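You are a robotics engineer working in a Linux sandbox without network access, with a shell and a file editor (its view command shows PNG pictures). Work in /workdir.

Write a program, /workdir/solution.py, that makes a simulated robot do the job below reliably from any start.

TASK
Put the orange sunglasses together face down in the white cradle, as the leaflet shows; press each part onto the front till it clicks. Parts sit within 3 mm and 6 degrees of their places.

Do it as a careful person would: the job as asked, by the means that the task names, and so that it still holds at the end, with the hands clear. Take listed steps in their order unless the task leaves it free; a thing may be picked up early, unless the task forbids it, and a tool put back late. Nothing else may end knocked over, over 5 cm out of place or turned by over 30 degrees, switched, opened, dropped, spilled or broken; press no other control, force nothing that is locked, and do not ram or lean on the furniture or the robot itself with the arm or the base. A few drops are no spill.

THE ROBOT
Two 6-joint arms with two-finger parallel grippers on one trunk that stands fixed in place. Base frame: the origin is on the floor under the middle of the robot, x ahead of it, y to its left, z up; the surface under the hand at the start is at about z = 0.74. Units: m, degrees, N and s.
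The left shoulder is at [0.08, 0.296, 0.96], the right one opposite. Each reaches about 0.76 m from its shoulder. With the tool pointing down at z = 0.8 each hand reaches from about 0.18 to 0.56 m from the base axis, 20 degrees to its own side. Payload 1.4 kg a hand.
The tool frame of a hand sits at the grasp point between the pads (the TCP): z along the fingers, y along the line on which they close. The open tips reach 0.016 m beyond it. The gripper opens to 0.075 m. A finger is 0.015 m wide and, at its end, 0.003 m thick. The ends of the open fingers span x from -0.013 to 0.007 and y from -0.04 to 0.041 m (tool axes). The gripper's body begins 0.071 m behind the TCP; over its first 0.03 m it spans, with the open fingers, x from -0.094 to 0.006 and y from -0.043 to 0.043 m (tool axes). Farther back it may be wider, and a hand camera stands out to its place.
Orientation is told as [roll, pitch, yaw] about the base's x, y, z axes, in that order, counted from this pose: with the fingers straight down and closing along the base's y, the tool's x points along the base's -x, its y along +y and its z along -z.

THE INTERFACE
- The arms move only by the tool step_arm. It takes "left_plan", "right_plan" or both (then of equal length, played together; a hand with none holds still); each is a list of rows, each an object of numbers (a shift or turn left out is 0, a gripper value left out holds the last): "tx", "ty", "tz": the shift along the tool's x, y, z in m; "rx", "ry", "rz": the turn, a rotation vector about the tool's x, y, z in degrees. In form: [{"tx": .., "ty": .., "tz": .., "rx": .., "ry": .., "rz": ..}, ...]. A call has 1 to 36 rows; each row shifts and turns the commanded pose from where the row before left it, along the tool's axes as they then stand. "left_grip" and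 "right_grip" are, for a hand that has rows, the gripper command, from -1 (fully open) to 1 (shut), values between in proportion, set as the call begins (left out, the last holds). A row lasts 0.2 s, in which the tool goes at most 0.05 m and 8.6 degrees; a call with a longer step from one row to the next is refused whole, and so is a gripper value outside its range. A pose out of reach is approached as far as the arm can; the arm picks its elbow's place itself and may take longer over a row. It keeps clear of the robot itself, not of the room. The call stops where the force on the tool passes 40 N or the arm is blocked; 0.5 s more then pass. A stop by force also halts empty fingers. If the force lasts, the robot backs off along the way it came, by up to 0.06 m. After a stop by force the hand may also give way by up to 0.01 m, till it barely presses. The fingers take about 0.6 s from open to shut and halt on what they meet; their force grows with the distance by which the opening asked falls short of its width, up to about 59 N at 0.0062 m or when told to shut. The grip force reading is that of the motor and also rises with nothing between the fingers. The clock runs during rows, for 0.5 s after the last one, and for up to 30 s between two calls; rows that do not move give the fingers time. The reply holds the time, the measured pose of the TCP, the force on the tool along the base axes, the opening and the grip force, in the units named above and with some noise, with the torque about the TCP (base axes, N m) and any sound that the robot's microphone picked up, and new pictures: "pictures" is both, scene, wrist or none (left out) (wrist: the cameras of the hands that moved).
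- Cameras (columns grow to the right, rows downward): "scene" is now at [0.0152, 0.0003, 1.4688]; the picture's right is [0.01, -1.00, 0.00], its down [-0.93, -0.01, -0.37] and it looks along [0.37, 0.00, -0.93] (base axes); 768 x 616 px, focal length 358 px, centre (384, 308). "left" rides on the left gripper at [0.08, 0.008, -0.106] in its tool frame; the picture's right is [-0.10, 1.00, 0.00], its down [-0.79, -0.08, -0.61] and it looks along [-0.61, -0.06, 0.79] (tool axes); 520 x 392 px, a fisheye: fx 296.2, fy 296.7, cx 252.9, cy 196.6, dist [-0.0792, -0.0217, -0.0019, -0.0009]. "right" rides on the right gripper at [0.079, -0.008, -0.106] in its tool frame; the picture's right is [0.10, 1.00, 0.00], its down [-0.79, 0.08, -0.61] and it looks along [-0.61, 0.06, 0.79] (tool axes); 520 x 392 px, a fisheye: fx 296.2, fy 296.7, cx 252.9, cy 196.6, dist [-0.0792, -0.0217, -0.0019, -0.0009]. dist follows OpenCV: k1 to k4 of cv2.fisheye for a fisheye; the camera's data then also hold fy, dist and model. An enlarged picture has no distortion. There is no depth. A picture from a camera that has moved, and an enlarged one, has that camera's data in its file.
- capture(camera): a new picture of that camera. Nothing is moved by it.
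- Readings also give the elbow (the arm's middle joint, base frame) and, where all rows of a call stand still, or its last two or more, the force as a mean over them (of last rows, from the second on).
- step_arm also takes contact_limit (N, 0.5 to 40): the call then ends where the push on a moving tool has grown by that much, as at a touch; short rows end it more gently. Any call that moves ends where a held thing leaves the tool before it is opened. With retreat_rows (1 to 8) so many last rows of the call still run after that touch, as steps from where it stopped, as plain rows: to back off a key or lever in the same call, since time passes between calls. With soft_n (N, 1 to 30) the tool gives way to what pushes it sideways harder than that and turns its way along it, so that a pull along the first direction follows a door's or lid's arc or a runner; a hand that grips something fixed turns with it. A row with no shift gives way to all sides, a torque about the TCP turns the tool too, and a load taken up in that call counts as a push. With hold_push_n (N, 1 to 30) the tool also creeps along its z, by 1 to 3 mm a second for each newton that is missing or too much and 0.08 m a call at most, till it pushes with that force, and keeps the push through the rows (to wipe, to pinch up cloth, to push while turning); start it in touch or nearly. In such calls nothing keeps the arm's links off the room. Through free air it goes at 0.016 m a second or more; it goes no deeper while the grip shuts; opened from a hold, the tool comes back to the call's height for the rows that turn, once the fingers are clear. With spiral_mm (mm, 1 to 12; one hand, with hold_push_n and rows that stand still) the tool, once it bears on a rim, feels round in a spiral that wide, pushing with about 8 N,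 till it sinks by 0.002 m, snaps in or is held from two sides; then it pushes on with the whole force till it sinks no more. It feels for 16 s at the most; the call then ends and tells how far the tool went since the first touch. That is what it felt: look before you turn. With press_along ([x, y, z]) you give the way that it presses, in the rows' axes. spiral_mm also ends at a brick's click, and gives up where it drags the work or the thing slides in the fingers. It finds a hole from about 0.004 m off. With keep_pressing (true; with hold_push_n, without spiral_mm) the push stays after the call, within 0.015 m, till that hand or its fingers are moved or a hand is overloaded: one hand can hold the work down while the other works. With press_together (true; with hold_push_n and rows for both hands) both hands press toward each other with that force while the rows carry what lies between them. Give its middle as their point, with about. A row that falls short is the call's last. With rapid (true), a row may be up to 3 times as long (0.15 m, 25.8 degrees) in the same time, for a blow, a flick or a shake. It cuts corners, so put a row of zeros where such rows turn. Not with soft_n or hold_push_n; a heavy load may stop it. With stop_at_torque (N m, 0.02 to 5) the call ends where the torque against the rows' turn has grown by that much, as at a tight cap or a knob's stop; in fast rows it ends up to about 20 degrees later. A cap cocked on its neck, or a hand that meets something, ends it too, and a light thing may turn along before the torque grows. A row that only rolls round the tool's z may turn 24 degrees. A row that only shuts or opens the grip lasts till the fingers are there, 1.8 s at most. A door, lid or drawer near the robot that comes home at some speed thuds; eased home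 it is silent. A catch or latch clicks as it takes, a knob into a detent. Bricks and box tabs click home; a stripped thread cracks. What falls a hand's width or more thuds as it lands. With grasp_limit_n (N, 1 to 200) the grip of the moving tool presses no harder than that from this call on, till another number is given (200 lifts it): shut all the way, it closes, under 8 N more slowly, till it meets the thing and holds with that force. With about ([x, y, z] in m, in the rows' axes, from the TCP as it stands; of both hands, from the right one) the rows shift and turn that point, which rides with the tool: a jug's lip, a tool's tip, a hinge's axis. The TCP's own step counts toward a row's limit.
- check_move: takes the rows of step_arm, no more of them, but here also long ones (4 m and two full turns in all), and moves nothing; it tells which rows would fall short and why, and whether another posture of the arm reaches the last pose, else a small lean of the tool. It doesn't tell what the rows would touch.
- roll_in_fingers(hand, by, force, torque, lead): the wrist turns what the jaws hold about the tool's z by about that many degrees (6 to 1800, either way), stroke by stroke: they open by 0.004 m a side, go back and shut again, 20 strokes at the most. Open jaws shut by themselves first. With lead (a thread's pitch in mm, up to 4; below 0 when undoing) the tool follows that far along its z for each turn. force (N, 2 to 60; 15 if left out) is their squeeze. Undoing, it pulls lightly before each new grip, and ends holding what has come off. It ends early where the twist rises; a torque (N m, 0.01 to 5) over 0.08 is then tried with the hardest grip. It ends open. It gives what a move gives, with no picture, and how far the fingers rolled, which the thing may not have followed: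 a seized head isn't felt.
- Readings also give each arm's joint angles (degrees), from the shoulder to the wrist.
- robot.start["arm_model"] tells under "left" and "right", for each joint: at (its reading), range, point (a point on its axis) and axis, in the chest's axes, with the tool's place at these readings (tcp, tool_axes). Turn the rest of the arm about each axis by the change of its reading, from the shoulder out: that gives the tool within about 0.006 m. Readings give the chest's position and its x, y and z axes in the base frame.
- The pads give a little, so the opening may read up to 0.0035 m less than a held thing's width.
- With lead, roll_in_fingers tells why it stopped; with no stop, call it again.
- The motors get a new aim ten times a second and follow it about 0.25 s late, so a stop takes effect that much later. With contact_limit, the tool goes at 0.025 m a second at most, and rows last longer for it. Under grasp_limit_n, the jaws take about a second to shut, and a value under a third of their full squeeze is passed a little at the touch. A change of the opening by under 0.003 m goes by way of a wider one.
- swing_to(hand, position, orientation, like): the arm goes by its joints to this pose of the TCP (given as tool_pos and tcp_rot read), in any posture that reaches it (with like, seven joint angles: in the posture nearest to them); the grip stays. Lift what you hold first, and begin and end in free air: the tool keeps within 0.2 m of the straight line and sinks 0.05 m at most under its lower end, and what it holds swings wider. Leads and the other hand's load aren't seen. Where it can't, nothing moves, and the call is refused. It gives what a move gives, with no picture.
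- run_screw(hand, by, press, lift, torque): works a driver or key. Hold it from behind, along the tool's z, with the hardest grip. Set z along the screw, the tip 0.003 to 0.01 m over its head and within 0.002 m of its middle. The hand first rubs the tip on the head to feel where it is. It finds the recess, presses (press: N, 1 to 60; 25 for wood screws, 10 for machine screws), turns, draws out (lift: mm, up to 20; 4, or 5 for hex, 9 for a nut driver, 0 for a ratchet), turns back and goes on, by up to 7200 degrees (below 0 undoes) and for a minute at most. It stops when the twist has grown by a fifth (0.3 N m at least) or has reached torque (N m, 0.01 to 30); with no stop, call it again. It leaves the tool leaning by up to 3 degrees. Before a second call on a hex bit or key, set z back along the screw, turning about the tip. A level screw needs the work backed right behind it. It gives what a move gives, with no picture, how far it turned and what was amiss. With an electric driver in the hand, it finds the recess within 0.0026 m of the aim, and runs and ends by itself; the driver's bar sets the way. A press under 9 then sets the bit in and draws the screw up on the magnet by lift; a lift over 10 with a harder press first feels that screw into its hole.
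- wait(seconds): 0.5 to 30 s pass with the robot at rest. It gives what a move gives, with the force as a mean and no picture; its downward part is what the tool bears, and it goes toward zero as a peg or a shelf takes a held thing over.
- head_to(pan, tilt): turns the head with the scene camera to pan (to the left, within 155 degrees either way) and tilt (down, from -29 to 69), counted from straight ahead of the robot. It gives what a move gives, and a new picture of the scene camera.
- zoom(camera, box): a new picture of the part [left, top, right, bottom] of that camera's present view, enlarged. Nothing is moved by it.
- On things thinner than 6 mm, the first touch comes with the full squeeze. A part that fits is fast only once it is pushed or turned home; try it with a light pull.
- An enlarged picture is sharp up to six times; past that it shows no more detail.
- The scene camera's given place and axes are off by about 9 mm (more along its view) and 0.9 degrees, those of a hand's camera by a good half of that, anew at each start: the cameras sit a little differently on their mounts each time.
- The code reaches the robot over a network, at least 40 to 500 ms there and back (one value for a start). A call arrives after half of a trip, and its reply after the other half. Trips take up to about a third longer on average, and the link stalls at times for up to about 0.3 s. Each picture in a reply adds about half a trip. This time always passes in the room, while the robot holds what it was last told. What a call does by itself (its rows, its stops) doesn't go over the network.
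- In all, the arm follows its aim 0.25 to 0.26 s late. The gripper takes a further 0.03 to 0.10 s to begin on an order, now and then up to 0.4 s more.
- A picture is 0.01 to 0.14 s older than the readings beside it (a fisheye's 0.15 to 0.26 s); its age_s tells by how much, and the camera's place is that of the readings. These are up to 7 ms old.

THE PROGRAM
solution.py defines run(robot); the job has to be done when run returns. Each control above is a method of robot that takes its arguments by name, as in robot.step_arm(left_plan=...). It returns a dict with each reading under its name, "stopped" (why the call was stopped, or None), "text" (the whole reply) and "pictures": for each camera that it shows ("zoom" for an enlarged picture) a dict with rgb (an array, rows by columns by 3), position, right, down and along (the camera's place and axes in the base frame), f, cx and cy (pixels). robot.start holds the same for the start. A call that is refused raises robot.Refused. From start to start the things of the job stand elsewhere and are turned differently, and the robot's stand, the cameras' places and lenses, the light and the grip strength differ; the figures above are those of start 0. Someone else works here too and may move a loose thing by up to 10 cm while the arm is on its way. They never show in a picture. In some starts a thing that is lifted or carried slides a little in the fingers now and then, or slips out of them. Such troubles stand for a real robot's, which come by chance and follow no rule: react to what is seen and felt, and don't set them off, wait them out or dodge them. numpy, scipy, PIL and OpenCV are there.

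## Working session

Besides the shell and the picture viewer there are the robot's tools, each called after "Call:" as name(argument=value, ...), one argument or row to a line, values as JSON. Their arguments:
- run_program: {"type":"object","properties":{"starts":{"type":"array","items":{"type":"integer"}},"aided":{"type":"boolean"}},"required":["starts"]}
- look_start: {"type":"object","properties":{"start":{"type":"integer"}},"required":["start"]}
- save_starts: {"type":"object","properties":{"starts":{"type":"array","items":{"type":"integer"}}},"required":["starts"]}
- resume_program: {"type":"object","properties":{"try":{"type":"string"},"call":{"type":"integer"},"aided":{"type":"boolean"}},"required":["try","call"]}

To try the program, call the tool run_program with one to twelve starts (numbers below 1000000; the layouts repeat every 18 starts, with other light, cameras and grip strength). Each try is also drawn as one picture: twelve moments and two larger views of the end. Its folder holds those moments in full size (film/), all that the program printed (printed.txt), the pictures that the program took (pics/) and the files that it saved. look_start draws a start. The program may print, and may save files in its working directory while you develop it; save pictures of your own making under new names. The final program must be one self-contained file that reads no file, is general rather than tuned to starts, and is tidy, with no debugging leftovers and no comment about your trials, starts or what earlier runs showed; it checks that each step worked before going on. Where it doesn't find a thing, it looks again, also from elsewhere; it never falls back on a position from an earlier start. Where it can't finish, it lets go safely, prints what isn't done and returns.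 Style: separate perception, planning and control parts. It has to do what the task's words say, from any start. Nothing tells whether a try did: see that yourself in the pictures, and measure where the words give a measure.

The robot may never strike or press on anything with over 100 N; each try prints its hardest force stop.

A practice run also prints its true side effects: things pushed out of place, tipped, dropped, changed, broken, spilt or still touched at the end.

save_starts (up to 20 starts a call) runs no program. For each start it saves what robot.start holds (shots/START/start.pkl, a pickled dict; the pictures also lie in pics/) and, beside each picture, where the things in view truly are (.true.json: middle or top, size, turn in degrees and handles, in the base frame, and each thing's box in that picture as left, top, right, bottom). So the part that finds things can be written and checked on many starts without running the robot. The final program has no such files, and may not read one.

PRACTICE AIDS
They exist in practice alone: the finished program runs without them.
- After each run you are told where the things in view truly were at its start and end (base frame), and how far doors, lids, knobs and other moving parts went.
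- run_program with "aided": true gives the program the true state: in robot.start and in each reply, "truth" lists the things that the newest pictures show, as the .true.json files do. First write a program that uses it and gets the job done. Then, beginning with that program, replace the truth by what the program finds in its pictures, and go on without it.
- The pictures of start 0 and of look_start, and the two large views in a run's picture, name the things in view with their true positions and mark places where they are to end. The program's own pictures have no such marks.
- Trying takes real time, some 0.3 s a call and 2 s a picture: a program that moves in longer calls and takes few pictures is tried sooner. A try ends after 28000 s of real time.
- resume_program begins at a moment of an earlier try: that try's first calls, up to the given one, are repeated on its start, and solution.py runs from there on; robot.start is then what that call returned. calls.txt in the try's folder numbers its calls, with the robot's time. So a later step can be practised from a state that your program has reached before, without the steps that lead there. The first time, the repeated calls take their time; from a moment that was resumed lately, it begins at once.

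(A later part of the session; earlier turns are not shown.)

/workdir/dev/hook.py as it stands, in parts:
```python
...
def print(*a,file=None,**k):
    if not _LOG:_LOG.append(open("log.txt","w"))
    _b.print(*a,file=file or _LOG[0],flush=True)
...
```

View /workdir/pics/t1.png

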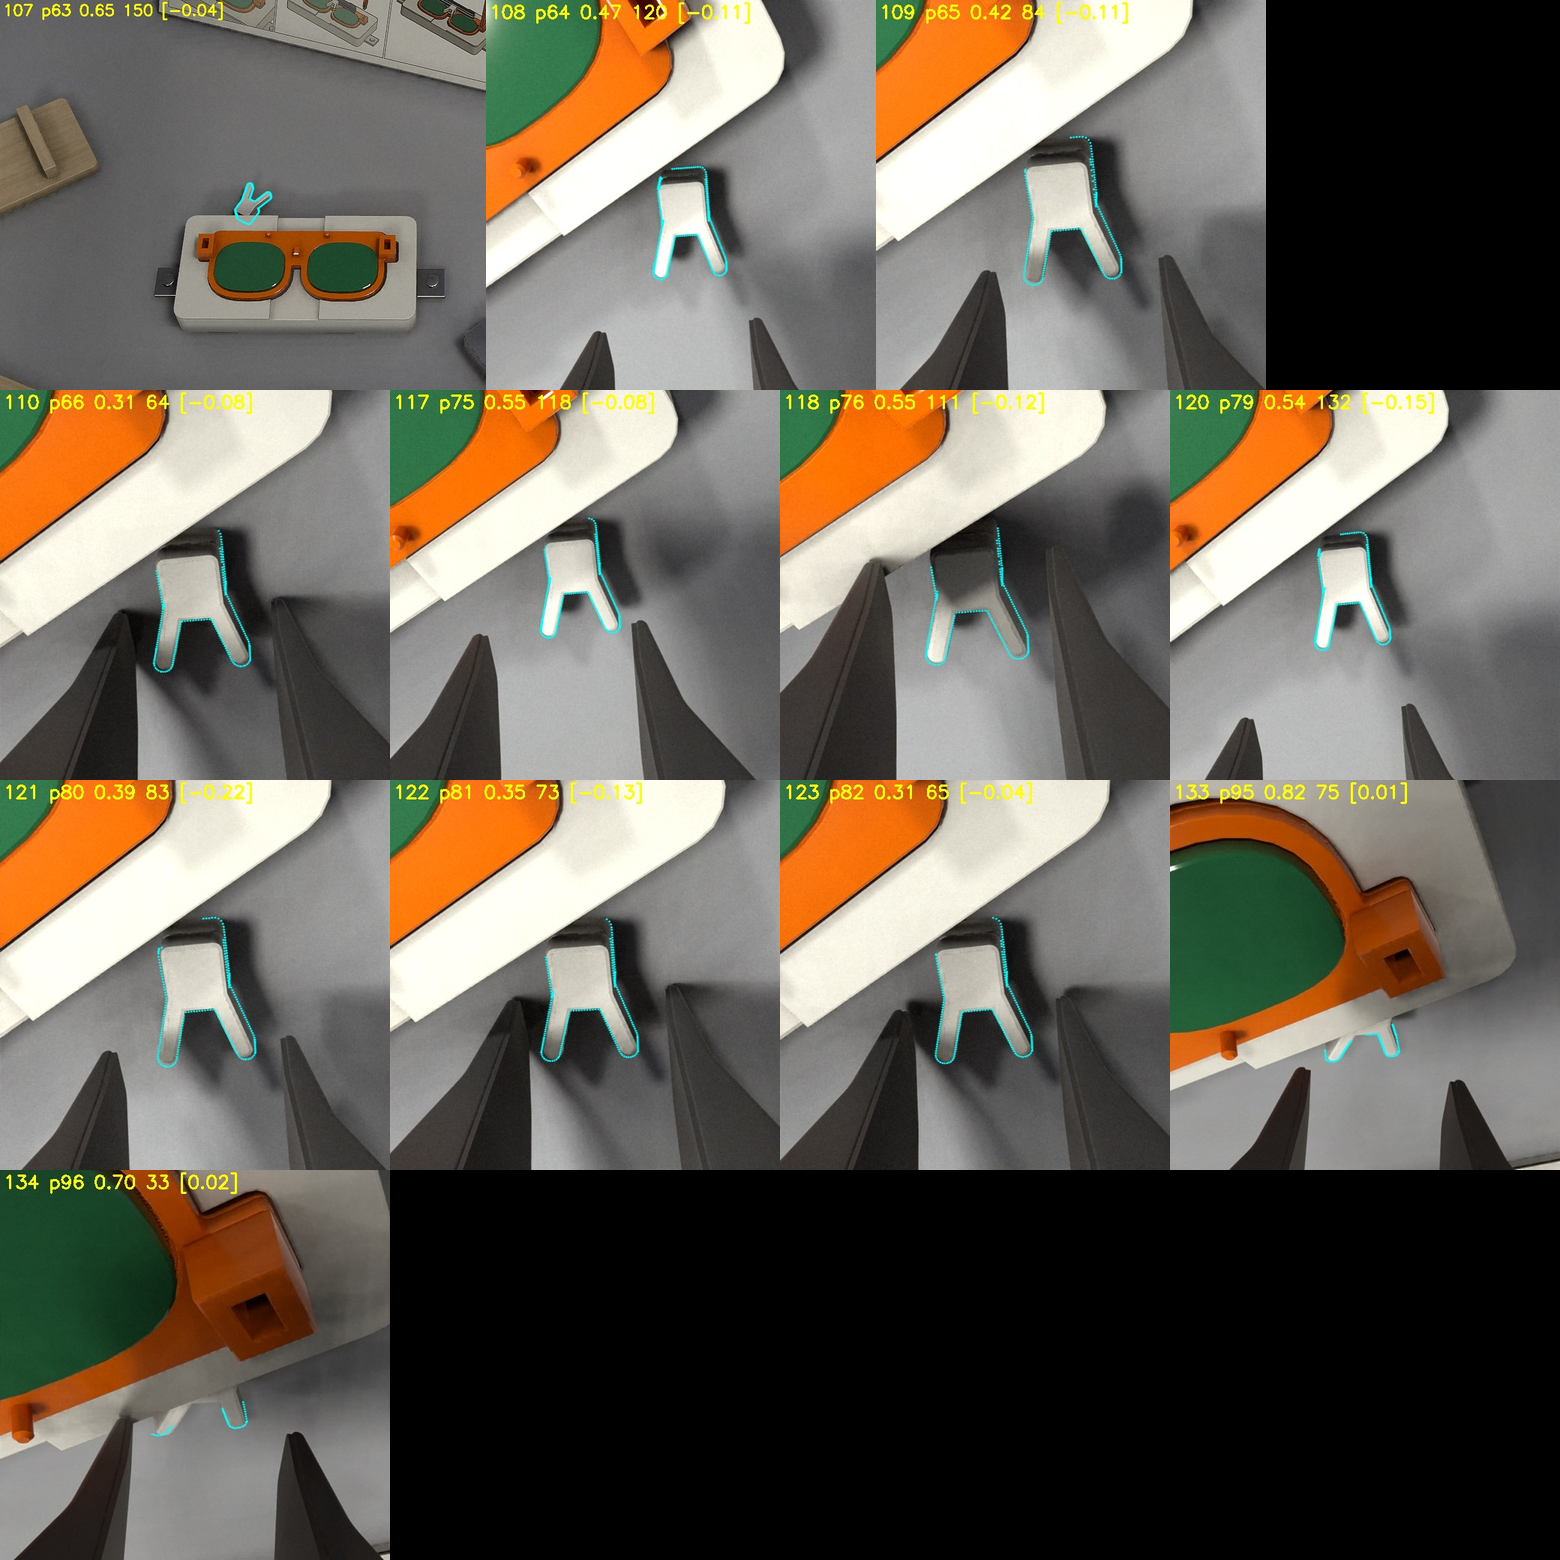

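```bash
cd /workdir && python3 - <<'E'
import glob,re
for d in sorted(glob.glob('runs/04[0145]*')):
    out=[];on=False
    for l in open(d+'/log.txt'):
        m=re.match(r'\[(\d+) f(\d+) p(\d+)\] (\S+) ?(.*)',l)
        if not m: continue
        c,f,p,t,r=m.groups()
        if t=='==': on='pad' in r; out+=['|']*on
        if on and t=='locate': out.append(r.split()[0])
        if on and t=='load': out.append('L'+r.split()[0])
        if on and t=='TROUBLE': out.append(f'**f{f}')
    print(d[5:],' '.join(out))
E
```

```text
040_start1005 | 0.78 0.1 **f126 | 0.82 0.8 0.67 0.78 L0.75 L0.79 0.67
040_start1057 | 0.79 0.76 0.78 0.81 L0.83 L0.83 L0.8 0.76
040_start83 | 0.78 0.75 0.71 0.79 L0.99 | 0.82 0.79 0.57 0.59 L0.78 L0.95 0.71
040_start84 | 0.79 0.83 0.69 0.75 0.82 L0.44 **f134 | 0.73 0.71 0.54 0.56 L0.36 **f142 | 0.77 0.82 0.69 0.76 L0.91 | 0.5 0.6 0.58 0.64 L0.98 L0.95 0.71
040_start87 | 0.77 0.7 0.72 0.72 L0.77 L0.79 0.71
041_start2011 | 0.71 0.76 0.77 0.77 L0.8 L0.73 0.71
041_start2012 | 0.86 0.85 0.48 0.54 L0.94 | 0.82 0.8 0.53 0.6 L0.77 L0.97 0.66
041_start2013 | 0.8 0.8 0.69 0.66 0.66 L0.77 L0.75 0.66
041_start2014 | 0.58 0.62 0.59 0.61 L0.84 | 0.75 0.71 0.55 0.66 L0.71 L0.96 0.7
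041_start2015 | 0.73 0.65 0.58 0.75 0.72 L0.8 L0.7 0.68
041_start2016 | 0.69 0.77 0.66 0.69 0.68 0.71 L0.81 | 0.68 0.61 0.71 0.77 L0.82 L0.96 0.72
044_start2023 | 0.81 0.7 0.58 0.59 0.68 L0.84 L0.85 L0.88 0.85
044_start2024 | 0.76 0.67 0.61 0.68 0.77 0.78 L0.94 L0.92 0.68
044_start2025 | 0.83 0.85 0.73 0.72 L0.97 **f118 | 0.64 0.68 0.49 0.6 L0.89 | 0.78 0.65 0.53 0.58 L0.94 L0.94 0.69 0.69
045_start2026 | 0.7 0.68 0.45 0.66 L0.74 L0.7 0.68
045_start2027 | 0.81 0.68 0.71 0.78 0.8 L0.98 | 0.85 0.75 0.62 0.68 L0.73 L0.95 0.71
045_start2028 | 0.83 0.83 0.61 0.72 L0.45 | 0.66 0.69 0.65 0.75 0.75 L0.73 L0.87 0.68
045_start2029 | 0.71 0.69 0.78 0.82 0.82 L0.82 L0.68 0.68
045_start2030 | 0.74 0.72 0.55 0.53 L0.99 | 0.89 0.78 0.52 0.56 0.63 L0.8 L0.99 0.63
045_start2031 | 0.81 0.7 0.06 **f109 | 0.78 0.72 0.66 0.75 L0.73 L0.71 0.62
045_start2032 | 0.47 0.42 0.31 **f110 | 0.55 0.55 **f118 | 0.54 0.39 0.35 0.31 **f123 | 0.58 0.55 **f127 | 0.56 0.42 0.33 **f131 | 0.82 0.7 **f134 | 0.59 0.37 0.36 0.33 **f141 | 0.58 0.52 **f145
045_start2033 | 0.67 0.69 0.65 0.74 0.72 L0.79 L0.61 0.64
045_start2034 | 0.69 0.73 0.74 0.76 L1.0 | 0.03 **f139 | 0.77 0.71 0.57 0.73 L0.84 L0.76 0.69
045_start2035 | 0.7 0.74 0.56 0.72 L0.85 | 0.7 0.64 0.67 0.69 L0.98 L0.97 0.67
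045_start2036 | 0.75 0.63 0.74 0.75 0.78 L0.86 L0.76 0.62
045_start2037 | 0.74 0.73 0.74 0.74 L0.87 | 0.72 0.58 0.56 0.67 L0.83 L1.0 0.63
```

```bash
cd /workdir && ls && wc -l src/*.py && grep -n "least" src/35_eye.py && grep -n "follow_load" src/*.py
```

```text
__pycache__
build.sh
dev
pics
runs
shots
solution.py
src
start0
tile.py
    86 src/00_head.py
   122 src/10_shapes.py
   102 src/15_things.py
   294 src/20_track.py
   252 src/30_scene.py
   216 src/35_eye.py
    93 src/40_chain.py
   313 src/45_plan.py
   212 src/50_hand.py
   598 src/60_job.py
  2288 total
78:        least = LEAST_FIELD * self.optics.focal / np.linalg.norm(points.mean(0))
79:        box = self.optics.box_around(points, margin, max(least, 80))
107:    def calibrate(self, sights, least):
114:        if fit.support > least:
116:        return fit.support > least
141:        least = (0.55 if span > 0.01 else 0.45) - 0.11 * (kind is PAD)  # colours fade in the hand's shadow
142:        return self.camera @ fit.place if fit.support > least and fit.count > 40 else None
src/60_job.py:298:            self.follow_load(swivel=0.1, least=0.0)
src/60_job.py:300:            self.follow_load((0.002, 0.002, 0.002 if self.kind is LENS else 0.0005), 0.015, 0.0)
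src/60_job.py:302:    def follow_load(self, slide=(0.002, 0.002, 0.002), swivel=0.04, least=0.001):
src/60_job.py:389:            self.follow_load()
src/60_job.py:393:            self.follow_load()
src/60_job.py:411:            if not self.follow_load() and self.kind is not TEMPLE:
```

```bash
cd /workdir && cat src/35_eye.py
```

```text
# ======================================================================================
# Perception: measuring with a hand's camera
# ======================================================================================

LEAST_FIELD = 0.075  # a closer look would show the shapes' flaws rather than more detail
FLAT = (0.002, 0.002, 1e-4, 1e-3, 1e-3, 0.03)  # the slack of a thing that can only slide on a plane


def find_shoulder(view, place):
    """How far below its supposed place a temple ends: the grey tang breaks the orange along its near edge."""
    heights = np.arange(0.035, -0.025, -0.0002)
    near = np.sign(inverse(place)[1, 3]) * 0.005
    line = np.c_[np.zeros_like(heights), np.full_like(heights, near), heights]
    tone = view.lookup(view.tone("orange"), view.project(apply(place, line)))
    ends = heights[tone < 0.55 * np.median(tone[:80])]
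    return -ends[0] if len(ends) else 0.0


class Work:
    """The cradle and what has been put together in it so far."""

    def __init__(self, cradle):
        self.cradle = cradle
        self.play = np.eye(4)  # how the front lies in the cradle
        self.done = []  # the steps whose parts are in

    def place_of(self, step):
        return self.cradle @ self.play @ step.seat

    def holds(self, point):
        """Whether a point lies over the cradle."""
        return bool(np.all(np.abs(apply(inverse(self.cradle), point)[:2]) < [0.088, 0.046]))

    def offset(self):
        """How far the ends of the front are from the middle of their play."""
        ends = np.outer(SIDES, [0.06, 0, 0])
        return np.abs(apply(self.play, ends) - ends).max()

    def sights(self, view, place, hidden):
        """Sights of the cradle, the front and its lenses, for the cradle at a pose in the camera's frame."""
        def covering(shapes, mask):
            drawn = np.zeros_like(mask)
            for shape, seat in shapes:
                shape.draw(view, place @ seat, drawn)
            return mask | widened(drawn, view.focal / 150)

        if not self.done:
            return [(CRADLE.shape, view, hidden)]
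        glazed = [np.sign(step.seat[0, 3]) for step in self.done if step.kind is LENS]
        front = front_shape([side for side in SIDES if side not in glazed], WALL_Z + 0.5, self.play)
        hidden = covering([(step.kind.shape, self.play @ step.seat) for step in self.done
                           if step.kind not in (FRONT, LENS)], hidden)
        walls = (CRADLE.shape, view, front.draw(view, place, hidden.copy()))
        if not glazed:
            return [walls, (front, view, hidden)]
        lenses, sockets = glazing_shape(glazed, self.play), Shape(socket_prisms(self.play), "orange", spacing=20)
        return [walls, (front, view, covering([(lenses, np.eye(4))], hidden)),
                (lenses, view, covering([(sockets, np.eye(4))], hidden))]


class Eye:
    """The camera of a hand."""

    def __init__(self, robot, hand):
        self.robot, self.hand = robot, hand
        self.optics = View(robot.start["pictures"][hand.side])
        self.given_mount = inverse(hand.read_tool) @ self.optics.camera
        self.mount = self.given_mount
        self.balance = None

    def capture(self):
        return View(self.robot.capture(camera=self.hand.side)["pictures"][self.hand.side], self.balance)

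    def enlarge(self, points, margin):
        """An enlarged picture of points that are given in the base frame."""
        points = apply(inverse(self.camera), points)
        least = LEAST_FIELD * self.optics.focal / np.linalg.norm(points.mean(0))
        box = self.optics.box_around(points, margin, max(least, 80))
        return View(self.robot.zoom(camera=self.hand.side, box=box)["pictures"]["zoom"], self.balance)

    def balance_colours(self):
        self.balance = self.capture().balance()

    @property
    def camera(self):
        return self.hand.tool @ self.mount

    def covered(self, view, load=None):
        """A mask of what the gripper hides, and the load in it."""
        tool = inverse(self.mount)
        mask = finger_shape(self.hand.opening + 0.0005, whole=True).draw(view, tool)
        if load:
            load.kind.whole.draw(view, tool @ load.place, mask)
        return widened(mask, 2 + view.focal / 200)

    def finger_sight(self):
        """An enlarged picture of the fingertips as they stand, with their roots masked."""
        given = inverse(self.given_mount)
        tips = np.array([[0.007, -0.042, 0.016], [0.007, 0.042, 0.016], [0.007, 0.0, -0.024]])
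        box = self.optics.box_around(apply(given, tips), 0.012, 80)
        view = View(self.robot.zoom(camera=self.hand.side, box=box)["pictures"]["zoom"])
        roots = np.zeros(view.size[::-1], np.uint8)
        roots[int(view.project(apply(given, tips[2]))[1]):] = 1
        return finger_shape(self.hand.opening), view, roots

    def calibrate(self, sights, least):
        """Finds how the camera sits on the hand from sights of the fingers; tells whether it did."""
        given = inverse(self.given_mount)
        slack = (0.004,) * 3 + (0.006,) * 3
        first = acquire(sights[:1], given, 0.016, (0,), slack)
        fit = refine(sights, first.place, given, slack, (14, 10, 8, 5, 3, 3, 2))
        note('calib', round(fit.support, 2), tw(given @ inverse(fit.place)))
        if fit.support > least:
            self.mount = inverse(fit.place)
        return fit.support > least

    def learn(self, fit, cradle):
        """Corrects the arm's model by a fit of the cradle."""
        seen = self.camera @ fit.place
        axes = np.kron(np.eye(2), seen[:3, :3])
        spread = np.array([0.003, 0.003, 0.002, 0.005, 0.005, 0.01])
        doubt = np.linalg.inv(fit.information / 10 + np.eye(6)) + np.diag(spread ** 2)
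        self.hand.chain.learn(self.hand.angles, seen, cradle, axes @ doubt @ axes.T)

    def locate(self, kind, expected, cradle, span, yaws=(0,)):
        """The pose of a part within span of where it is expected, or None. A big one's size tells its height."""
        points = apply(expected, kind.shape.points)
        view = self.enlarge(points, span + 0.008)
        hidden = self.covered(view)
        if kind is TEMPLE or points[:, 2].max() < cradle[2, 3]:  # of the same colour, or in the way
            other = FRONT.shape if kind is TEMPLE else cradle_top()
            hidden |= widened(other.draw(view, inverse(self.camera) @ cradle), view.focal / 100)
        if kind is TEMPLE:
            slack = (0.02, 0.02, 0.004 if span > 0.005 else 0.001, 0.01, 0.03, 0.05 if span > 0.01 else 0.02)
        else:
            tilt = max(0.01, np.radians(kind.tilt / 3) * is_tilted(expected))
            slack = (0.02, 0.02, 0.0003 if kind is PAD else 0.004, tilt, tilt, 0.3)
        fit = acquire_part(kind, [(kind.shape, view, hidden)], inverse(self.camera) @ expected, span, yaws, slack, True)
        note('locate', round(fit.support, 2), fit.count, pw(self.camera @ fit.place))
        least = (0.55 if span > 0.01 else 0.45) - 0.11 * (kind is PAD)  # colours fade in the hand's shadow
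        return self.camera @ fit.place if fit.support > least and fit.count > 40 else None

    def fit_work(self, view, work, hidden, span, tilt):
        """The fit of the cradle with what is in it or, if that has moved, of its walls alone; or None.

        It corrects the arm's model, too.
        """
        expected = inverse(self.camera) @ work.cradle
        slack = (0.02, 0.02, 0.003 + span / 4, tilt, tilt, 0.2)
        yaws = (0,) if span < 0.02 else (-8, -4, 0, 4, 8)
        best = Fit(expected)
        for count in (3, 1) if work.done else (1,):
            if best.support < 0.7:
                sights = work.sights(view, expected, hidden)[:count]
                rough = acquire(sights[1:] + sights[:1], expected, span, yaws, slack, len(yaws) // 2 + 1).place
                fit = refine(work.sights(view, rough, hidden)[:count], rough, expected, slack, (4, 3, 2, 2))
                best = fit if fit.support > best.support and fit.count > 80 else best
        note(None, self, (round(best.support, 2), tw(inverse(expected) @ best.place)))
        if best.support < 0.55:
            return None
        self.learn(best, work.cradle)
        return best

    def locate_work(self, work, span=0.012, tilt=0.015):
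        """The pose of the front, or of its place in the empty cradle, as this hand sees it; or None."""
        view = self.capture()
        hidden = self.covered(view, self.hand.load)
        fit = self.fit_work(view, work, hidden, span, tilt)
        if fit is None or not work.done:
            return fit and self.camera @ fit.place
        sights = work.sights(view, fit.place, hidden)
        walls = refine(sights[:1], fit.place, fit.place, (0.002, 0.002, 0.001, 0.005, 0.005, 0.03), (4, 3, 2))
        front = refine(sights[1:], walls.place, walls.place, FLAT, (6, 4, 3, 2))
        if front.support < 0.5:
            front = acquire(sights[1:], walls.place, 0.02, (-8, -4, 0, 4, 8), FLAT, level=True)
        note(None, self, (*self.swells, round(walls.support, 2), round(front.support, 2)))
        if front.support < 0.5:
            return None
        place = front.place @ work.play
        work.play = levelled(inverse(walls.place) @ place)
        return self.camera @ place

    def inspect_front(self, work):
        """The fits, in the cradle's frame, of the front if it lies flat and if it may lean; or None."""
        view = self.enlarge(apply(work.cradle, CRADLE.shape.points), 0.008)
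        hidden = self.covered(view)
        cradle = self.fit_work(view, work, hidden, 0.012, 0.02)
        if cradle is None:
            return None
        sights = [(front_shape(above=WALL_Z + 0.5), view, hidden)]
        flat = acquire(sights, cradle.place, 0.008, (0,), FLAT, level=True)
        leaning = refine(sights, flat.place, flat.place, (0.003, 0.003, 0.003, 0.1, 0.1, 0.05))
        for fit in (flat, leaning):
            fit.place = inverse(cradle.place) @ fit.place
        return flat, leaning

    def apart(self, kind, first, second):
        """How far apart two poses of a thing, given in the tool's frame, look across the line of sight."""
        first, second = (apply(inverse(self.mount) @ place, kind.shape.points) for place in (first, second))
        return np.linalg.norm(unit(second) * np.linalg.norm(first, axis=1)[:, None] - first, axis=1).mean()

    def measure_load(self, load, slide, swivel):
        """The fit, in the tool's frame, of the part in the fingers, which may have moved by about so much."""
        shape = load.kind.shape
        view = self.enlarge(apply(self.hand.tool @ load.place, shape.points[shape.points[:, 2] < 0.06]), 0.012)
        sights, expected = [(shape, view, self.covered(view))], inverse(self.mount) @ load.place
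        if load.kind is TEMPLE:
            expected = expected @ shift(z=-find_shoulder(view, expected))
        fit = refine(sights, expected, expected, load.slack(slide, swivel), (12, 8, 5, 3, 3, 2))
        for span, slack in ((0.008, load.slack(slide, swivel)), (0.015, load.slack([0.005] * 3, 0.2))):
            if fit.support < 0.7:
                moved = acquire(sights, expected, span, (0,), slack, keep=1)
                fit = moved if moved.support > fit.support + 0.15 else fit
        fit.place = self.mount @ fit.place
        return fit
```

```bash
cd /workdir && cat src/60_job.py
```

```text
# ======================================================================================
# Control: getting about over the table
# ======================================================================================

MOST_SLIDES = 4
ASKEW = 0.0017  # a front that lies so far off rests on the cradle's wall


class Bench:
    """The hands and the table, with what is known to stand on it."""

    def __init__(self, robot):
        self.hands = [Hand(robot, side) for side in ("left", "right")]
        self.parks = {hand: hand.chain.solve(shift(0.22, side * 0.5, 0.96) @ turn("z", -90) @ DOWN)[0][0]
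                      for hand, side in zip(self.hands, SIDES)}
        self.scene = Scene(robot)
        self.work = None
        self.loose_temples = []
        self.busy = None  # the hand that is out over the table

    def obstacles(self, but=None):
        """Points on the tall things."""
        temples = self.loose_temples + [self.work.place_of(step) for step in self.work.done if step.kind is TEMPLE]
        clouds = [apply(place, TEMPLE.shape.points[::20]) for place in temples
                  if but is None or np.linalg.norm(place[:3, 3] - but[:3, 3]) > 0.03]
        leaflet = np.zeros((0, 3)) if self.scene.leaflet is None else leaflet_points(self.scene.leaflet)
        return np.vstack([leaflet, *clouds])

    def clutter(self, kind, place):
        """Points on the tops of the low things round a part: what the head sees, and the cradle's edge."""
        seen = self.scene.clutter(kind, place)
        return seen if self.work.holds(place[:3, 3]) else np.vstack([seen, apply(self.work.cradle, cradle_top().points)])

    def move(self, hand, angles, opening=None):
        boxes = hand_boxes(max(opening or 0, hand.opening)) + ([hand.load.box()] if hand.load else [])
        route = plan_route(hand.chain, hand.angles, angles, boxes, self.obstacles())
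        if route is None:
            raise Trouble(f"the {hand.side} hand has no free way")
        hand.follow(route, opening)

    def park(self):
        if self.busy:
            self.move(self.busy, self.parks[self.busy])
            self.busy = None

    def travel(self, hand, goal, opening=None):
        if self.busy is not hand:
            self.park()
        self.busy = hand
        self.move(hand, hand.chain.solve(goal)[0][0], opening)

    def view(self, hand, point):
        viewpoint = plan_viewpoint(hand.chain, point, self.obstacles())
        if viewpoint is None:
            raise Trouble(f"the {hand.side} hand has no place to look from")
        self.travel(hand, viewpoint, FULL_OPENING)

    def view_work(self, hand):
        self.view(hand, self.work.cradle[:3, 3])

    def look_round(self, first=0):
        """Clears the view and looks at the table with the head in one pose after another."""
        self.park()
        for pan, tilt in np.roll(HEAD_POSES, -first, 0).tolist():
            self.scene.look(pan, tilt)
            yield self.scene

    def look_from_above(self):
        """Looks at the table with the raised hands, as a thing may be hidden from the head or glare at it."""
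        for (hand, side), ahead in product(zip(self.hands, SIDES), (0.28, 0.45)):
            with suppress(Trouble):
                self.view(hand, np.array([ahead, side * 0.08, TABLE_Z + 0.18]))
                yield Overview(hand.eye, self.scene.leaflet)

    def calibrate(self, hand):
        """Looks at the fingers against bare table, in one place after another."""
        for tries, point in enumerate(self.scene.free_spots(0.055, 3) + [self.work.cradle[:3, 3]]):
            with suppress(Trouble):
                self.view(hand, point)
                sights = []
                for opening in (FULL_OPENING, 0.038, 0.012):
                    hand.open_to(opening)
                    sights.append(hand.eye.finger_sight())
                if hand.eye.calibrate(sights, 0.85 - 0.08 * tries):
                    return
        raise Trouble(f"the {hand.side} camera doesn't make out its fingers")

    def survey(self):
        """Learns where the fixed and the tall things are, and how the arms and cameras err."""
        for hand in self.hands:
            hand.follow([hand.angles, self.parks[hand]])
        cradles = []
        for scene in self.look_round():
            cradles = cradles or scene.find(CRADLE)
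            self.loose_temples = max(self.loose_temples, scene.find(TEMPLE, 2), key=len)
            if cradles and scene.leaflet is not None and len(self.loose_temples) == 2:
                break
        if not cradles:
            raise Trouble("the cradle is not to be seen")
        self.work = Work(cradles[0])
        note('cradle', pw(self.work.cradle), self.scene.leaflet is not None and pw(self.scene.leaflet))
        for hand in self.hands[::-1]:
            self.calibrate(hand)
            self.view_work(hand)
            hand.eye.balance_colours()
            seen = [hand.eye.locate_work(self.work, span, tilt) for span, tilt in ((0.05, 0.06), (0.012, 0.03))]
            if seen[-1] is None:
                raise Trouble(f"the {hand.side} camera doesn't find the cradle")
            note('cradle', pw(seen[-1]), np.round(hand.chain.errors * np.r_[[57.3] * 6, 1e3, 1e3], 1))

    def recentre(self, hand):
        """Checks that the work lies between the cradle's walls, and slides it back if it doesn't."""
        for tries in range(MOST_SLIDES + 1):
            self.view_work(hand)
            seen = any(hand.eye.locate_work(self.work, span) is not None for span in (0.012, 0.03))
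            note('check', tw(self.work.play)[[0, 1, 5]], seen)
            if seen and self.work.offset() < ASKEW:
                return
            if seen and tries < MOST_SLIDES:
                self.slide_work()
            hand = self.busy if seen else self.hands[self.hands[0] is hand]
        raise Trouble("the front isn't seen to lie between the cradle's walls")

    def slide_work(self):
        """Sets a fingertip on each lens and steers the work toward the middle of the cradle."""
        work, opening = self.work, 0.036
        planned = plan_touch(self.hands, work.cradle @ work.play, opening, self.obstacles())
        if planned is None:
            raise Trouble("the lenses are out of reach")
        hand, touch = planned
        self.travel(hand, raised(touch, HIGH_LIFT), opening)
        hand.glide(raised(touch, LIFT))
        hand.settle(raised(touch, 0.007))
        hand.land(hand.tool[2, 3] - touch[2, 3])
        for _ in range(7):
            if hand.eye.locate_work(work) is None or work.offset() < 0.0008:
                break
            if hand.lag < TOUCH_LAG + 0.001:
                hand.descend(0.0015)
            hand.push(work.cradle @ inverse(work.play) @ inverse(work.cradle))
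            note('slide', tw(work.play)[[0, 1, 5]], round(hand.lag * 1e3, 1), hand.reading('ft_force')[2])
        hand.glide(raised(hand.tool, HIGH_LIFT))

    def find_loose(self, kind, failures):
        """The pose of the next part of a kind. After a failure it may lie askew in the cradle."""
        def ignore(point):
            fitted = [middle_of(kind, self.work.place_of(step)) for step in self.work.done if step.kind is kind]
            return self.scene.in_line(point, fitted) or self.work.holds(point) and not failures

        def wanted(kind):
            return sum(step.kind is kind for step in STEPS if step not in self.work.done)

        for looks, scene in enumerate(self.look_round(failures // 2)):
            found = scene.find(kind, wanted(kind), ignore, 4 + 2 * looks)
            if kind is TEMPLE:
                self.loose_temples = found or self.loose_temples
            elif not all(scene.shows(TEMPLE, place) for place in self.loose_temples):
                self.loose_temples = scene.find(TEMPLE, wanted(TEMPLE), self.work.holds) or self.loose_temples
                note('temples moved', [pw(place) for place in self.loose_temples])
            note('found', [pw(place) for place in found])
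            if found:
                return max(found, key=lambda place: (self.work.holds(place[:3, 3]), place[1, 3]))
        for overview in self.look_from_above():
            for place in overview.find(kind, 1, ignore):
                note('found above', pw(place))
                return place
        raise Trouble(f"no {kind.name} is to be seen")


# ======================================================================================
# Control: handling one part
# ======================================================================================

GRIP_FORCE, TEMPLE_GRIP_FORCE, PRESS_FORCE = 40, 55, 24
RUN_UP_TOP, MOUTH = 0.026, 0.0025  # heights over a seat and over its rim
FIRST_DEPTH = 0.0065  # a part is sent no deeper till it is seen to have gone in
BLOCKED_LAG = 0.009  # fingers that stop so far short stand on something
FLEX = 0.0005  # how the hand gives way to a touch
LEAD = 0.0004  # the front is aimed so far ahead, as it drifts back while it sinks
DEEPEST_GRIP = 0.0036  # of a flat part, beyond the plan
GRIP_TOLERANCES = {FRONT: (0.002, 0.001), LENS: (0.002, 0.001), PAD: (0.0016, 0.0016), BAR: (0.0016, 0.0016),
                   TEMPLE: (0.0022, 0.0025)}  # sideways and in height
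NUDGES = [(0, 0), (0, 0), (0, 1), (0, -1), (0, 0), (1, 0), (-1, 0), (0, 2), (0, -2)]  # millimetres


class Handling:
    """One hand taking one part to its seat."""

    def __init__(self, bench, step, transfer):
        self.bench, self.work, self.step, self.kind = bench, bench.work, step, step.kind
        self.hand, self.grip, self.source = transfer.hand, transfer.grip, transfer.source
        self.seat = self.work.place_of(step)  # as the hand last saw it
        self.clicks_before = self.hand.robot.clicks
        self.taken_from = None  # the arm's posture and the part's pose, as read, when it was gripped

    # ---- taking it up and putting it down

    def locate(self, span, yaws=(0,)):
        """Sees the part anew where it stands."""
        seen = self.hand.eye.locate(self.kind, self.source, self.work.cradle, span, yaws)
        if seen is None:
            raise Trouble(f"the {self.kind.name} is not where it was")
        note('seen', tw(inverse(seen @ self.grip.tool) @ self.hand.tool))
        self.source = seen if is_tilted(seen) else raised(levelled(seen), seen[2, 3])
        return seen

    def spot(self):
        """Finds the part from the standoff, at whichever height it turns out to rest."""
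        guess, yaws = self.source, range(-20, 21, 5) if self.kind is TEMPLE else range(-8, 9, 4)
        heights = [self.seat[2, 3]] if self.work.holds(guess[:3, 3]) else self.kind.rests
        heights = heights + [guess[2, 3]] * int(is_tilted(guess))
        for height in sorted(heights, key=lambda rest: abs(rest - guess[2, 3])):
            self.source = self.bench.scene.at_height(self.kind, guess, height)
            with suppress(Trouble):
                return self.locate(0.025, yaws)
        raise Trouble(f"the {self.kind.name} is not where it was")

    def sound(self):
        """Touches the table round a part that is too small to show its height."""
        hand = self.hand
        if not hand.land(hand.tip_height - TABLE_Z - 0.002):
            raise Trouble("the fingers don't reach the table")
        self.source = raised(levelled(self.source), hand.tip_height + FLEX)
        note('sounded', round((self.source[2, 3] - TABLE_Z) * 1e3, 1))
        return self.locate(0.006)

    def close_in(self, goal):
        """Comes in on a pose round the part: from above, or along the fingers if it is a temple."""
        self.hand.swoop(goal, *((self.grip.reach, -goal[:3, 2], 0.008) if self.kind is TEMPLE else (0.028,)))
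        if self.hand.lag > BLOCKED_LAG:
            raise Trouble(f"something keeps the fingers from the {self.kind.name}")

    def draw_clear(self, seen, place):
        """Slides a fallen lens away from what it lies against or on; gives its pose."""
        hand, grip, bench = self.hand, self.grip, self.bench
        if place[2, 3] > LENS.rests[0] - 0.006:
            return place
        seen = bench.scene.at_height(LENS, seen, place[2, 3])
        move = plan_drag(bench.scene, hand.chain, seen, place, grip, bench.obstacles())
        note('clear', None if move is None else np.round(move * 1e3))
        if move is None:
            return place
        downhill = unit(np.cross(place[:3, 2], np.cross(place[:3, 2], UP))) * is_tilted(place)
        foot = shift(*0.012 * downhill) @ raised(levelled(place), place[2, 3])  # so as not to drag its prop along
        touch = foot @ Grip(grip.heading, max(grip.lean, 0), -4, 4).tool
        hand.open_to(0.006)
        hand.settle(raised(touch, 0.01))
        if hand.land(hand.tool[2, 3] - touch[2, 3]):
            hand.drag(move)
        hand.glide(raised(hand.tool, LIFT))
        self.source = shift(*move) @ raised(levelled(place), TABLE_Z)
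        bench.travel(hand, self.source @ grip.standoff, grip.opening)
        return self.spot()

    def straddle(self):
        """Brings the open fingers round the part; gives its pose."""
        hand, grip, upright = self.hand, self.grip, self.kind is TEMPLE
        self.bench.travel(hand, self.source @ grip.standoff, grip.opening)
        place = self.draw_clear(self.source, self.spot()) if self.kind is LENS else self.spot()
        hand.settle(place @ grip.standoff if upright else raised(place @ grip.tool, 0.015))
        place = self.locate(0.006)
        if self.kind is PAD and not self.work.holds(place[:3, 3]):
            self.close_in(raised(place @ grip.tool, 0.002))
            place = self.sound()
        for _ in range(3):
            self.close_in(place @ grip.tool)
            place = self.locate(0.004)
            if hand.is_at(place @ grip.tool, *GRIP_TOLERANCES[self.kind]):
                break
        return place

    def grasp(self, place):
        hand = self.hand
        hand.shut(TEMPLE_GRIP_FORCE if self.kind is TEMPLE else GRIP_FORCE)
        if abs(hand.opening + 0.0007 - self.grip.width) > 0.0035:
            raise Trouble(f"the fingers missed the {self.kind.name}")
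        hand.load = Load(self.kind, inverse(hand.tool) @ place, self.grip, hand.opening)
        self.taken_from = hand.angles, hand.read_tool @ hand.load.place
        hand.load.place = hand.load.squared()

    def rehearse(self):
        """Sees the cradle from where the part will be put in, as the arm errs differently in each posture."""
        self.bench.travel(self.hand, raised(self.seat @ self.grip.tool, LIFT), self.grip.opening)
        self.hand.chain.reconsider()
        with suppress(Unseen):
            self.see_front()
        note('rehearse', *self.hand.eye.swells)

    def pick(self):
        if self.kind is TEMPLE:  # its own picture tells too little of its height
            self.rehearse()
        self.grasp(self.straddle())
        self.bench.loose_temples = [other for other in self.bench.loose_temples if self.kind is not TEMPLE
                                    or np.linalg.norm((other - self.source)[:3, 3]) > 0.04]
        self.hand.glide(raised(self.hand.tool, LIFT))
        if is_tilted(self.source):
            self.follow_load(swivel=0.1, least=0.0)
        else:
            self.follow_load((0.002, 0.002, 0.002 if self.kind is LENS else 0.0005), 0.015, 0.0)

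    def follow_load(self, slide=(0.002, 0.002, 0.002), swivel=0.04, least=0.001):
        """Takes the part's new pose in the fingers if it has slid by more than the least; tells if it is seen."""
        load, eye = self.hand.load, self.hand.eye
        fit = eye.measure_load(load, slide, swivel)
        slid = eye.apart(self.kind, load.place, fit.place)
        note('load', round(fit.support, 2), round(slid * 1e3, 1), load.width, tw(inverse(load.place) @ fit.place), tw(load.grip.tool @ fit.place))
        if fit.support < 0.5:
            return False
        if self.kind is TEMPLE:
            load.slid, load.place = load.slid + (inverse(load.place) @ fit.place)[2, 3], fit.place
            if load.gauged:  # light touches swivel it, but don't slide it
                load.raise_foot(-load.slid, eye.mount)
        elif slid >= least:
            load.place, load.gauged = fit.place, False
        return True

    def set_down(self, place):
        hand = self.hand
        self.bench.travel(hand, raised(place @ inverse(hand.load.place), LIFT))
        hand.settle(raised(place @ inverse(hand.load.place), 0.006 + TANG * MM * (self.kind is TEMPLE)))
        hand.land(self.hand.tool[2, 3] - (place @ inverse(hand.load.place))[2, 3])
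        hand.release()

    def give_up(self):
        """Puts back what is still held and loose, or else draws the open fingers out of the way."""
        hand = self.hand
        hand.play([STILL] * 2)
        if hand.load and self.clicked():
            hand.release()
        elif hand.load:
            angles, place = self.taken_from
            hand.glide(raised(hand.tool, LIFT))
            self.set_down(hand.chain.correction(angles) @ place)
        else:
            hand.open_to(max(hand.opening, self.grip.opening))
            hand.glide(hand.tool @ shift(z=-self.grip.reach))

    # ---- putting it in

    def see_front(self, span=0.012):
        front = self.hand.eye.locate_work(self.work, span)
        if front is None:
            raise Unseen("the cradle is not to be seen")
        self.seat = front @ self.step.seat

    def look(self, offset=np.eye(4)):
        """Sees the seat anew; gives the pose of the load relative to a place that is offset from it."""
        self.see_front()
        lies = inverse(self.seat @ offset) @ self.hand.tool @ self.hand.load.place
        note('look', tw(lies), *self.hand.eye.swells, tw(self.work.play)[[0, 1, 5]], self.hand.reading('ft_force')[2], 'TOUCH' * int(self.hand.lag > 0))
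        return lies

    def miss(self, lies):
        """How far sideways the ends of the load are from where they should be."""
        ends = np.outer(SIDES, [0.7 * self.kind.shape.points[:, 0].max(), 0, 0])
        return np.linalg.norm((apply(lies, ends) - ends)[:, :2], axis=1).max()

    def hover(self, offset, gap, tolerance, rehearsed):
        """Brings the load to hang a gap over the rim, moved by an offset from its seat; gives its height."""
        hand, step = self.hand, self.step
        height = step.depth + gap if rehearsed else max(step.hover, step.depth + gap)
        aim = self.seat @ offset @ inverse(hand.load.place)
        for looks in range(8):
            hand.swoop(raised(aim, height), RUN_UP_TOP - height)
            lies = self.look(offset)
            miss, low = self.miss(lies), height < step.depth + gap + 0.0015
            if self.clicked() or low and miss < tolerance * (1 + looks / 5) and abs(lies[2, 3] - height) < gap:
                break
            goal = raised(self.seat @ offset @ inverse(hand.load.place), height)
            aim = raised(hand.aim_for(goal, 1.0 if miss > 0.0012 else 0.65), -height)
            if miss < 0.002:
                height = step.depth + gap
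        return lies[2, 3]

    def gauge(self):
        """Stands the load on something firm beside its seat.

        A picture tells badly how far away a small thing is, which would put it off sideways as much as in
        height. Standing, its height is known, so its pose can be set right along the camera's ray.
        """
        hand, step = self.hand, self.step
        facing = turn("z", self.grip.heading)
        beside = facing @ step.beside @ inverse(facing)
        height = self.hover(beside, 0.0045, step.leeway, False)
        if not hand.land(height - hand.lag - step.depth):
            raise Trouble(f"the {self.kind.name} touches nothing")
        if self.kind is TEMPLE:
            self.follow_load()
        self.set_standing(self.look(beside))
        if self.kind is TEMPLE:
            hand.glide(raised(hand.tool, LIFT))
            self.follow_load()

    def set_standing(self, lies):
        """Corrects the load's pose, which was seen to lie so while it stood at the height of the rim."""
        load = self.hand.load
        load.raise_foot(np.clip(self.step.depth - lies[2, 3], -0.015, 0.015), self.hand.eye.mount)
        load.gauged = True
        note('gauged', round((self.step.depth - lies[2, 3]) * 1e3, 1))

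    def clicked(self):
        return self.hand.robot.clicks > self.clicks_before

    def insert(self):
        """Lowers the load into its seat and lets go."""
        hand, step = self.hand, self.step
        self.bench.travel(hand, raised(self.seat @ inverse(hand.load.place), LIFT))
        lead, span = shift(y=LEAD * (self.kind is FRONT)), 0.012
        for tries, nudge in enumerate(NUDGES * (3 if self.kind is TEMPLE else 1)):  # a temple can't well be put back
            if not self.follow_load() and self.kind is not TEMPLE:
                raise Trouble(f"the {self.kind.name} doesn't sit in the fingers as it should")
            if self.kind in (FRONT, LENS) and (self.grip.tool @ hand.load.place)[2, 3] > DEEPEST_GRIP:
                raise Trouble(f"the fingertips stand out under the {self.kind.name}")
            try:
                if span:
                    self.see_front(span)
                if step.beside is not None and (not hand.load.gauged or tries % 5 == 4):
                    self.gauge()
                height = self.hover(lead @ shift(*np.array(nudge) * MM), MOUTH, 0.0005, hand.load.gauged or tries > 0)
                entered, span = self.clicked() or self.lower(height), None
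            except Unseen:
                note('note', 'unseen')
                entered, span = self.clicked(), 0.03
            if entered:
                return hand.release()
            hand.glide(raised(hand.tool, LIFT + (self.seat - hand.tool @ hand.load.place)[2, 3] + step.depth))
        raise Trouble(f"the {self.kind.name} doesn't go in")

    def lower(self, height):
        """Takes the load down from a height, and presses it if it is a temple; tells whether it may be let go."""
        hand, depth = self.hand, self.step.depth
        hand.descend(max(0.001, height - hand.lag - depth + min(depth + 0.001, FIRST_DEPTH)))
        note('down', round(hand.lag * 1e3, 1), hand.reading('ft_force'), 'clicks', int(self.clicked()), 'elbow', hand.angles[2])
        if self.kind is LENS or self.clicked():
            return True
        lies = self.look()
        height = apply(lies, self.kind.shape.points * [1, 1, 0])[:, 2].max()
        if self.kind is FRONT:  # fingertips that reach the floor may hold it up, over its place
            floored = hand.tip_height < self.seat[2, 3] + 0.0008 and self.miss(lies) < 0.0008
            return floored or height < 0.65 * depth
        if height > 0.67 * depth:
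            if hand.lag > TOUCH_LAG and lies[2, 3] > depth + 0.0003:
                self.set_standing(lies)
            return False
        if self.kind is TEMPLE:
            hand.load.gauged = False
            if not hand.press(PRESS_FORCE, height + 0.005):  # a tang that is well in would lift the front
                lies = self.look()
                return self.miss(lies) < 0.004 and lies[2, 3] < 0.5 * depth
        return True

    def press_home(self, step):
        """Presses on the middle of a fitted part with the shut fingertips, which can't lever it off again."""
        hand = self.hand
        hand.open_to(0.0)
        with suppress(Unseen):
            self.see_front()
        top = step.kind.shape.points[:, 2].max() / MM + 0.6
        touch = self.seat @ inverse(self.step.seat) @ step.seat @ Grip(self.grip.heading, self.grip.lean, -5, top).tool
        clicks = hand.robot.clicks
        hand.settle(raised(touch, 0.009))
        hand.descend(hand.tool[2, 3] - touch[2, 3] + 0.002)
        note('finger', round(hand.lag * 1e3, 1), hand.reading('ft_force'), hand.robot.clicks - clicks)
        if hand.robot.clicks == clicks:
            hand.press(PRESS_FORCE, step.depth + 0.004)
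        hand.glide(raised(hand.tool, LIFT))

    def press_temple(self):
        """Grips a temple that stands in its socket anew, and presses it."""
        hand = self.hand
        hand.open_to(self.grip.opening)
        for _ in range(3):
            self.see_front()
            place = raised(self.seat, 0.003)
            if not hand.is_at(place @ self.grip.tool, *GRIP_TOLERANCES[TEMPLE]):
                self.close_in(place @ self.grip.tool)
        self.grasp(place)
        hand.press(PRESS_FORCE, TANG * MM)
        hand.release()

    def sits_home(self):
        """Whether the part is seen to lie in its seat."""
        hand = self.hand
        hand.open_to(max(self.grip.opening, 0.04))
        self.see_front()
        seen = hand.eye.locate(self.kind, self.seat, self.work.cradle, 0.004)
        apart = np.inf if seen is None else hand.eye.apart(self.kind, *(inverse(hand.tool) @ [self.seat, seen]))
        note('home', round(apart * 1e3, 1))
        return apart < (0.012 if self.kind is TEMPLE else 0.001 + 0.3 * self.step.depth)  # it stands only if it is in

    def secure(self):
        """Presses the part till it clicks, and then the others again if one of them has popped out.

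        What clicks between two calls is not heard: a part that lies in its seat and takes the full pressure is in.
        """
        robot = self.hand.robot
        for _ in range(2):
            if not self.clicked():
                self.press_temple() if self.kind is TEMPLE else self.press_home(self.step)
        with suppress(Trouble): self.sits_home()  # DEV
        if not self.clicked():
            if not self.sits_home():
                raise Trouble(f"the {self.step.name} didn't click")
            robot.clicks += 1
        fitted = [self.step] + self.work.done[:0:-1]
        for step in fitted * (self.kind is not TEMPLE):
            if robot.fastened < len(fitted):
                self.press_home(step)

    def check_front(self, strict):
        """Makes sure that the front lies within the walls of the cradle."""
        self.bench.view_work(self.hand)
        fits = self.hand.eye.inspect_front(self.work)
        if fits is None:
            raise Trouble("the cradle is not to be seen")
        flat, leaning = fits
        note('front', round(flat.support, 2), tw(flat.place), round(leaning.support, 2), tw(leaning.place))
        off, lean = np.abs(flat.place[:2, 3]).max(), tilt_of(leaning.place)
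        if off > (0.0014 if strict else 0.0025) or lean > (3.5 if strict else 5) or flat.support < (0.72 if strict else 0.5):
            raise Trouble("the front lies on the cradle's wall")
        self.work.play = levelled(flat.place)


# ======================================================================================
# Control: the job
# ======================================================================================

MOST_FAILURES, MOST_STOPS = 8, 3


class Job:
    """Takes the leaflet's steps one by one, checking each."""

    def __init__(self, robot):
        self.robot = Link(robot)
        self.bench = Bench(self.robot)

    def plan(self, step, source, failed, may_stop):
        bench, kind = self.bench, step.kind
        spots = bench.scene.free_spots(0.03 + np.abs(kind.shape.points[:, :2]).max()) if may_stop else []
        transfer = plan_transfer(bench.hands, kind, source, bench.work.place_of(step), spots,
                                 bench.obstacles(source), bench.clutter(kind, source), failed)
        if transfer is None:
            raise Trouble(f"the {kind.name} is out of reach")
        note('==', step.name, transfer.hand.side, 'lean', transfer.grip.lean, 'heading', transfer.grip.heading, 'cost', round(transfer.cost), transfer.stop is not None and pw(transfer.stop))
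        return transfer

    def carry_out(self, step):
        failures, stops, failed, source = 0, 0, [], None
        fastened = self.robot.fastened
        while self.robot.fastened <= fastened:
            handling = None
            try:
                if source is None:
                    source = self.bench.find_loose(step.kind, failures)
                transfer = self.plan(step, source, failed, stops < MOST_STOPS + failures)
                handling = Handling(self.bench, step, transfer)
                handling.pick()
                if transfer.stop is not None:
                    handling.set_down(transfer.stop)
                    source, stops, failed = transfer.stop, stops + 1, []
                    continue
                handling.insert()
                if step.kind is FRONT:
                    return handling.check_front(strict=failures < 2)
                return handling.secure()
            except Trouble as trouble:
                note('TROUBLE', trouble)
                source, failures = None, failures + 1
                if handling:
                    failed.append(handling)
                    with suppress(Trouble):
                        handling.give_up()
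                if failures == MOST_FAILURES and self.robot.fastened <= fastened:
                    raise

    def do(self):
        bench, undone = self.bench, list(STEPS)
        try:
            bench.survey()
            for step in STEPS:
                self.carry_out(step)
                bench.work.done.append(undone.pop(0))
                if step.kind is BAR:
                    with suppress(Trouble):
                        bench.recentre(bench.busy)
            bench.recentre(bench.busy)
            if self.robot.fastened < len(STEPS) - 1:
                print("A part popped out and was not heard to click in again.")
        except Trouble as trouble:
            print(f"Stopped, as {trouble}. Not fitted: {', '.join(step.name for step in undone) or 'nothing'}.")
        with suppress(Trouble):
            bench.park()


def run(robot):
    Job(robot).do()
```

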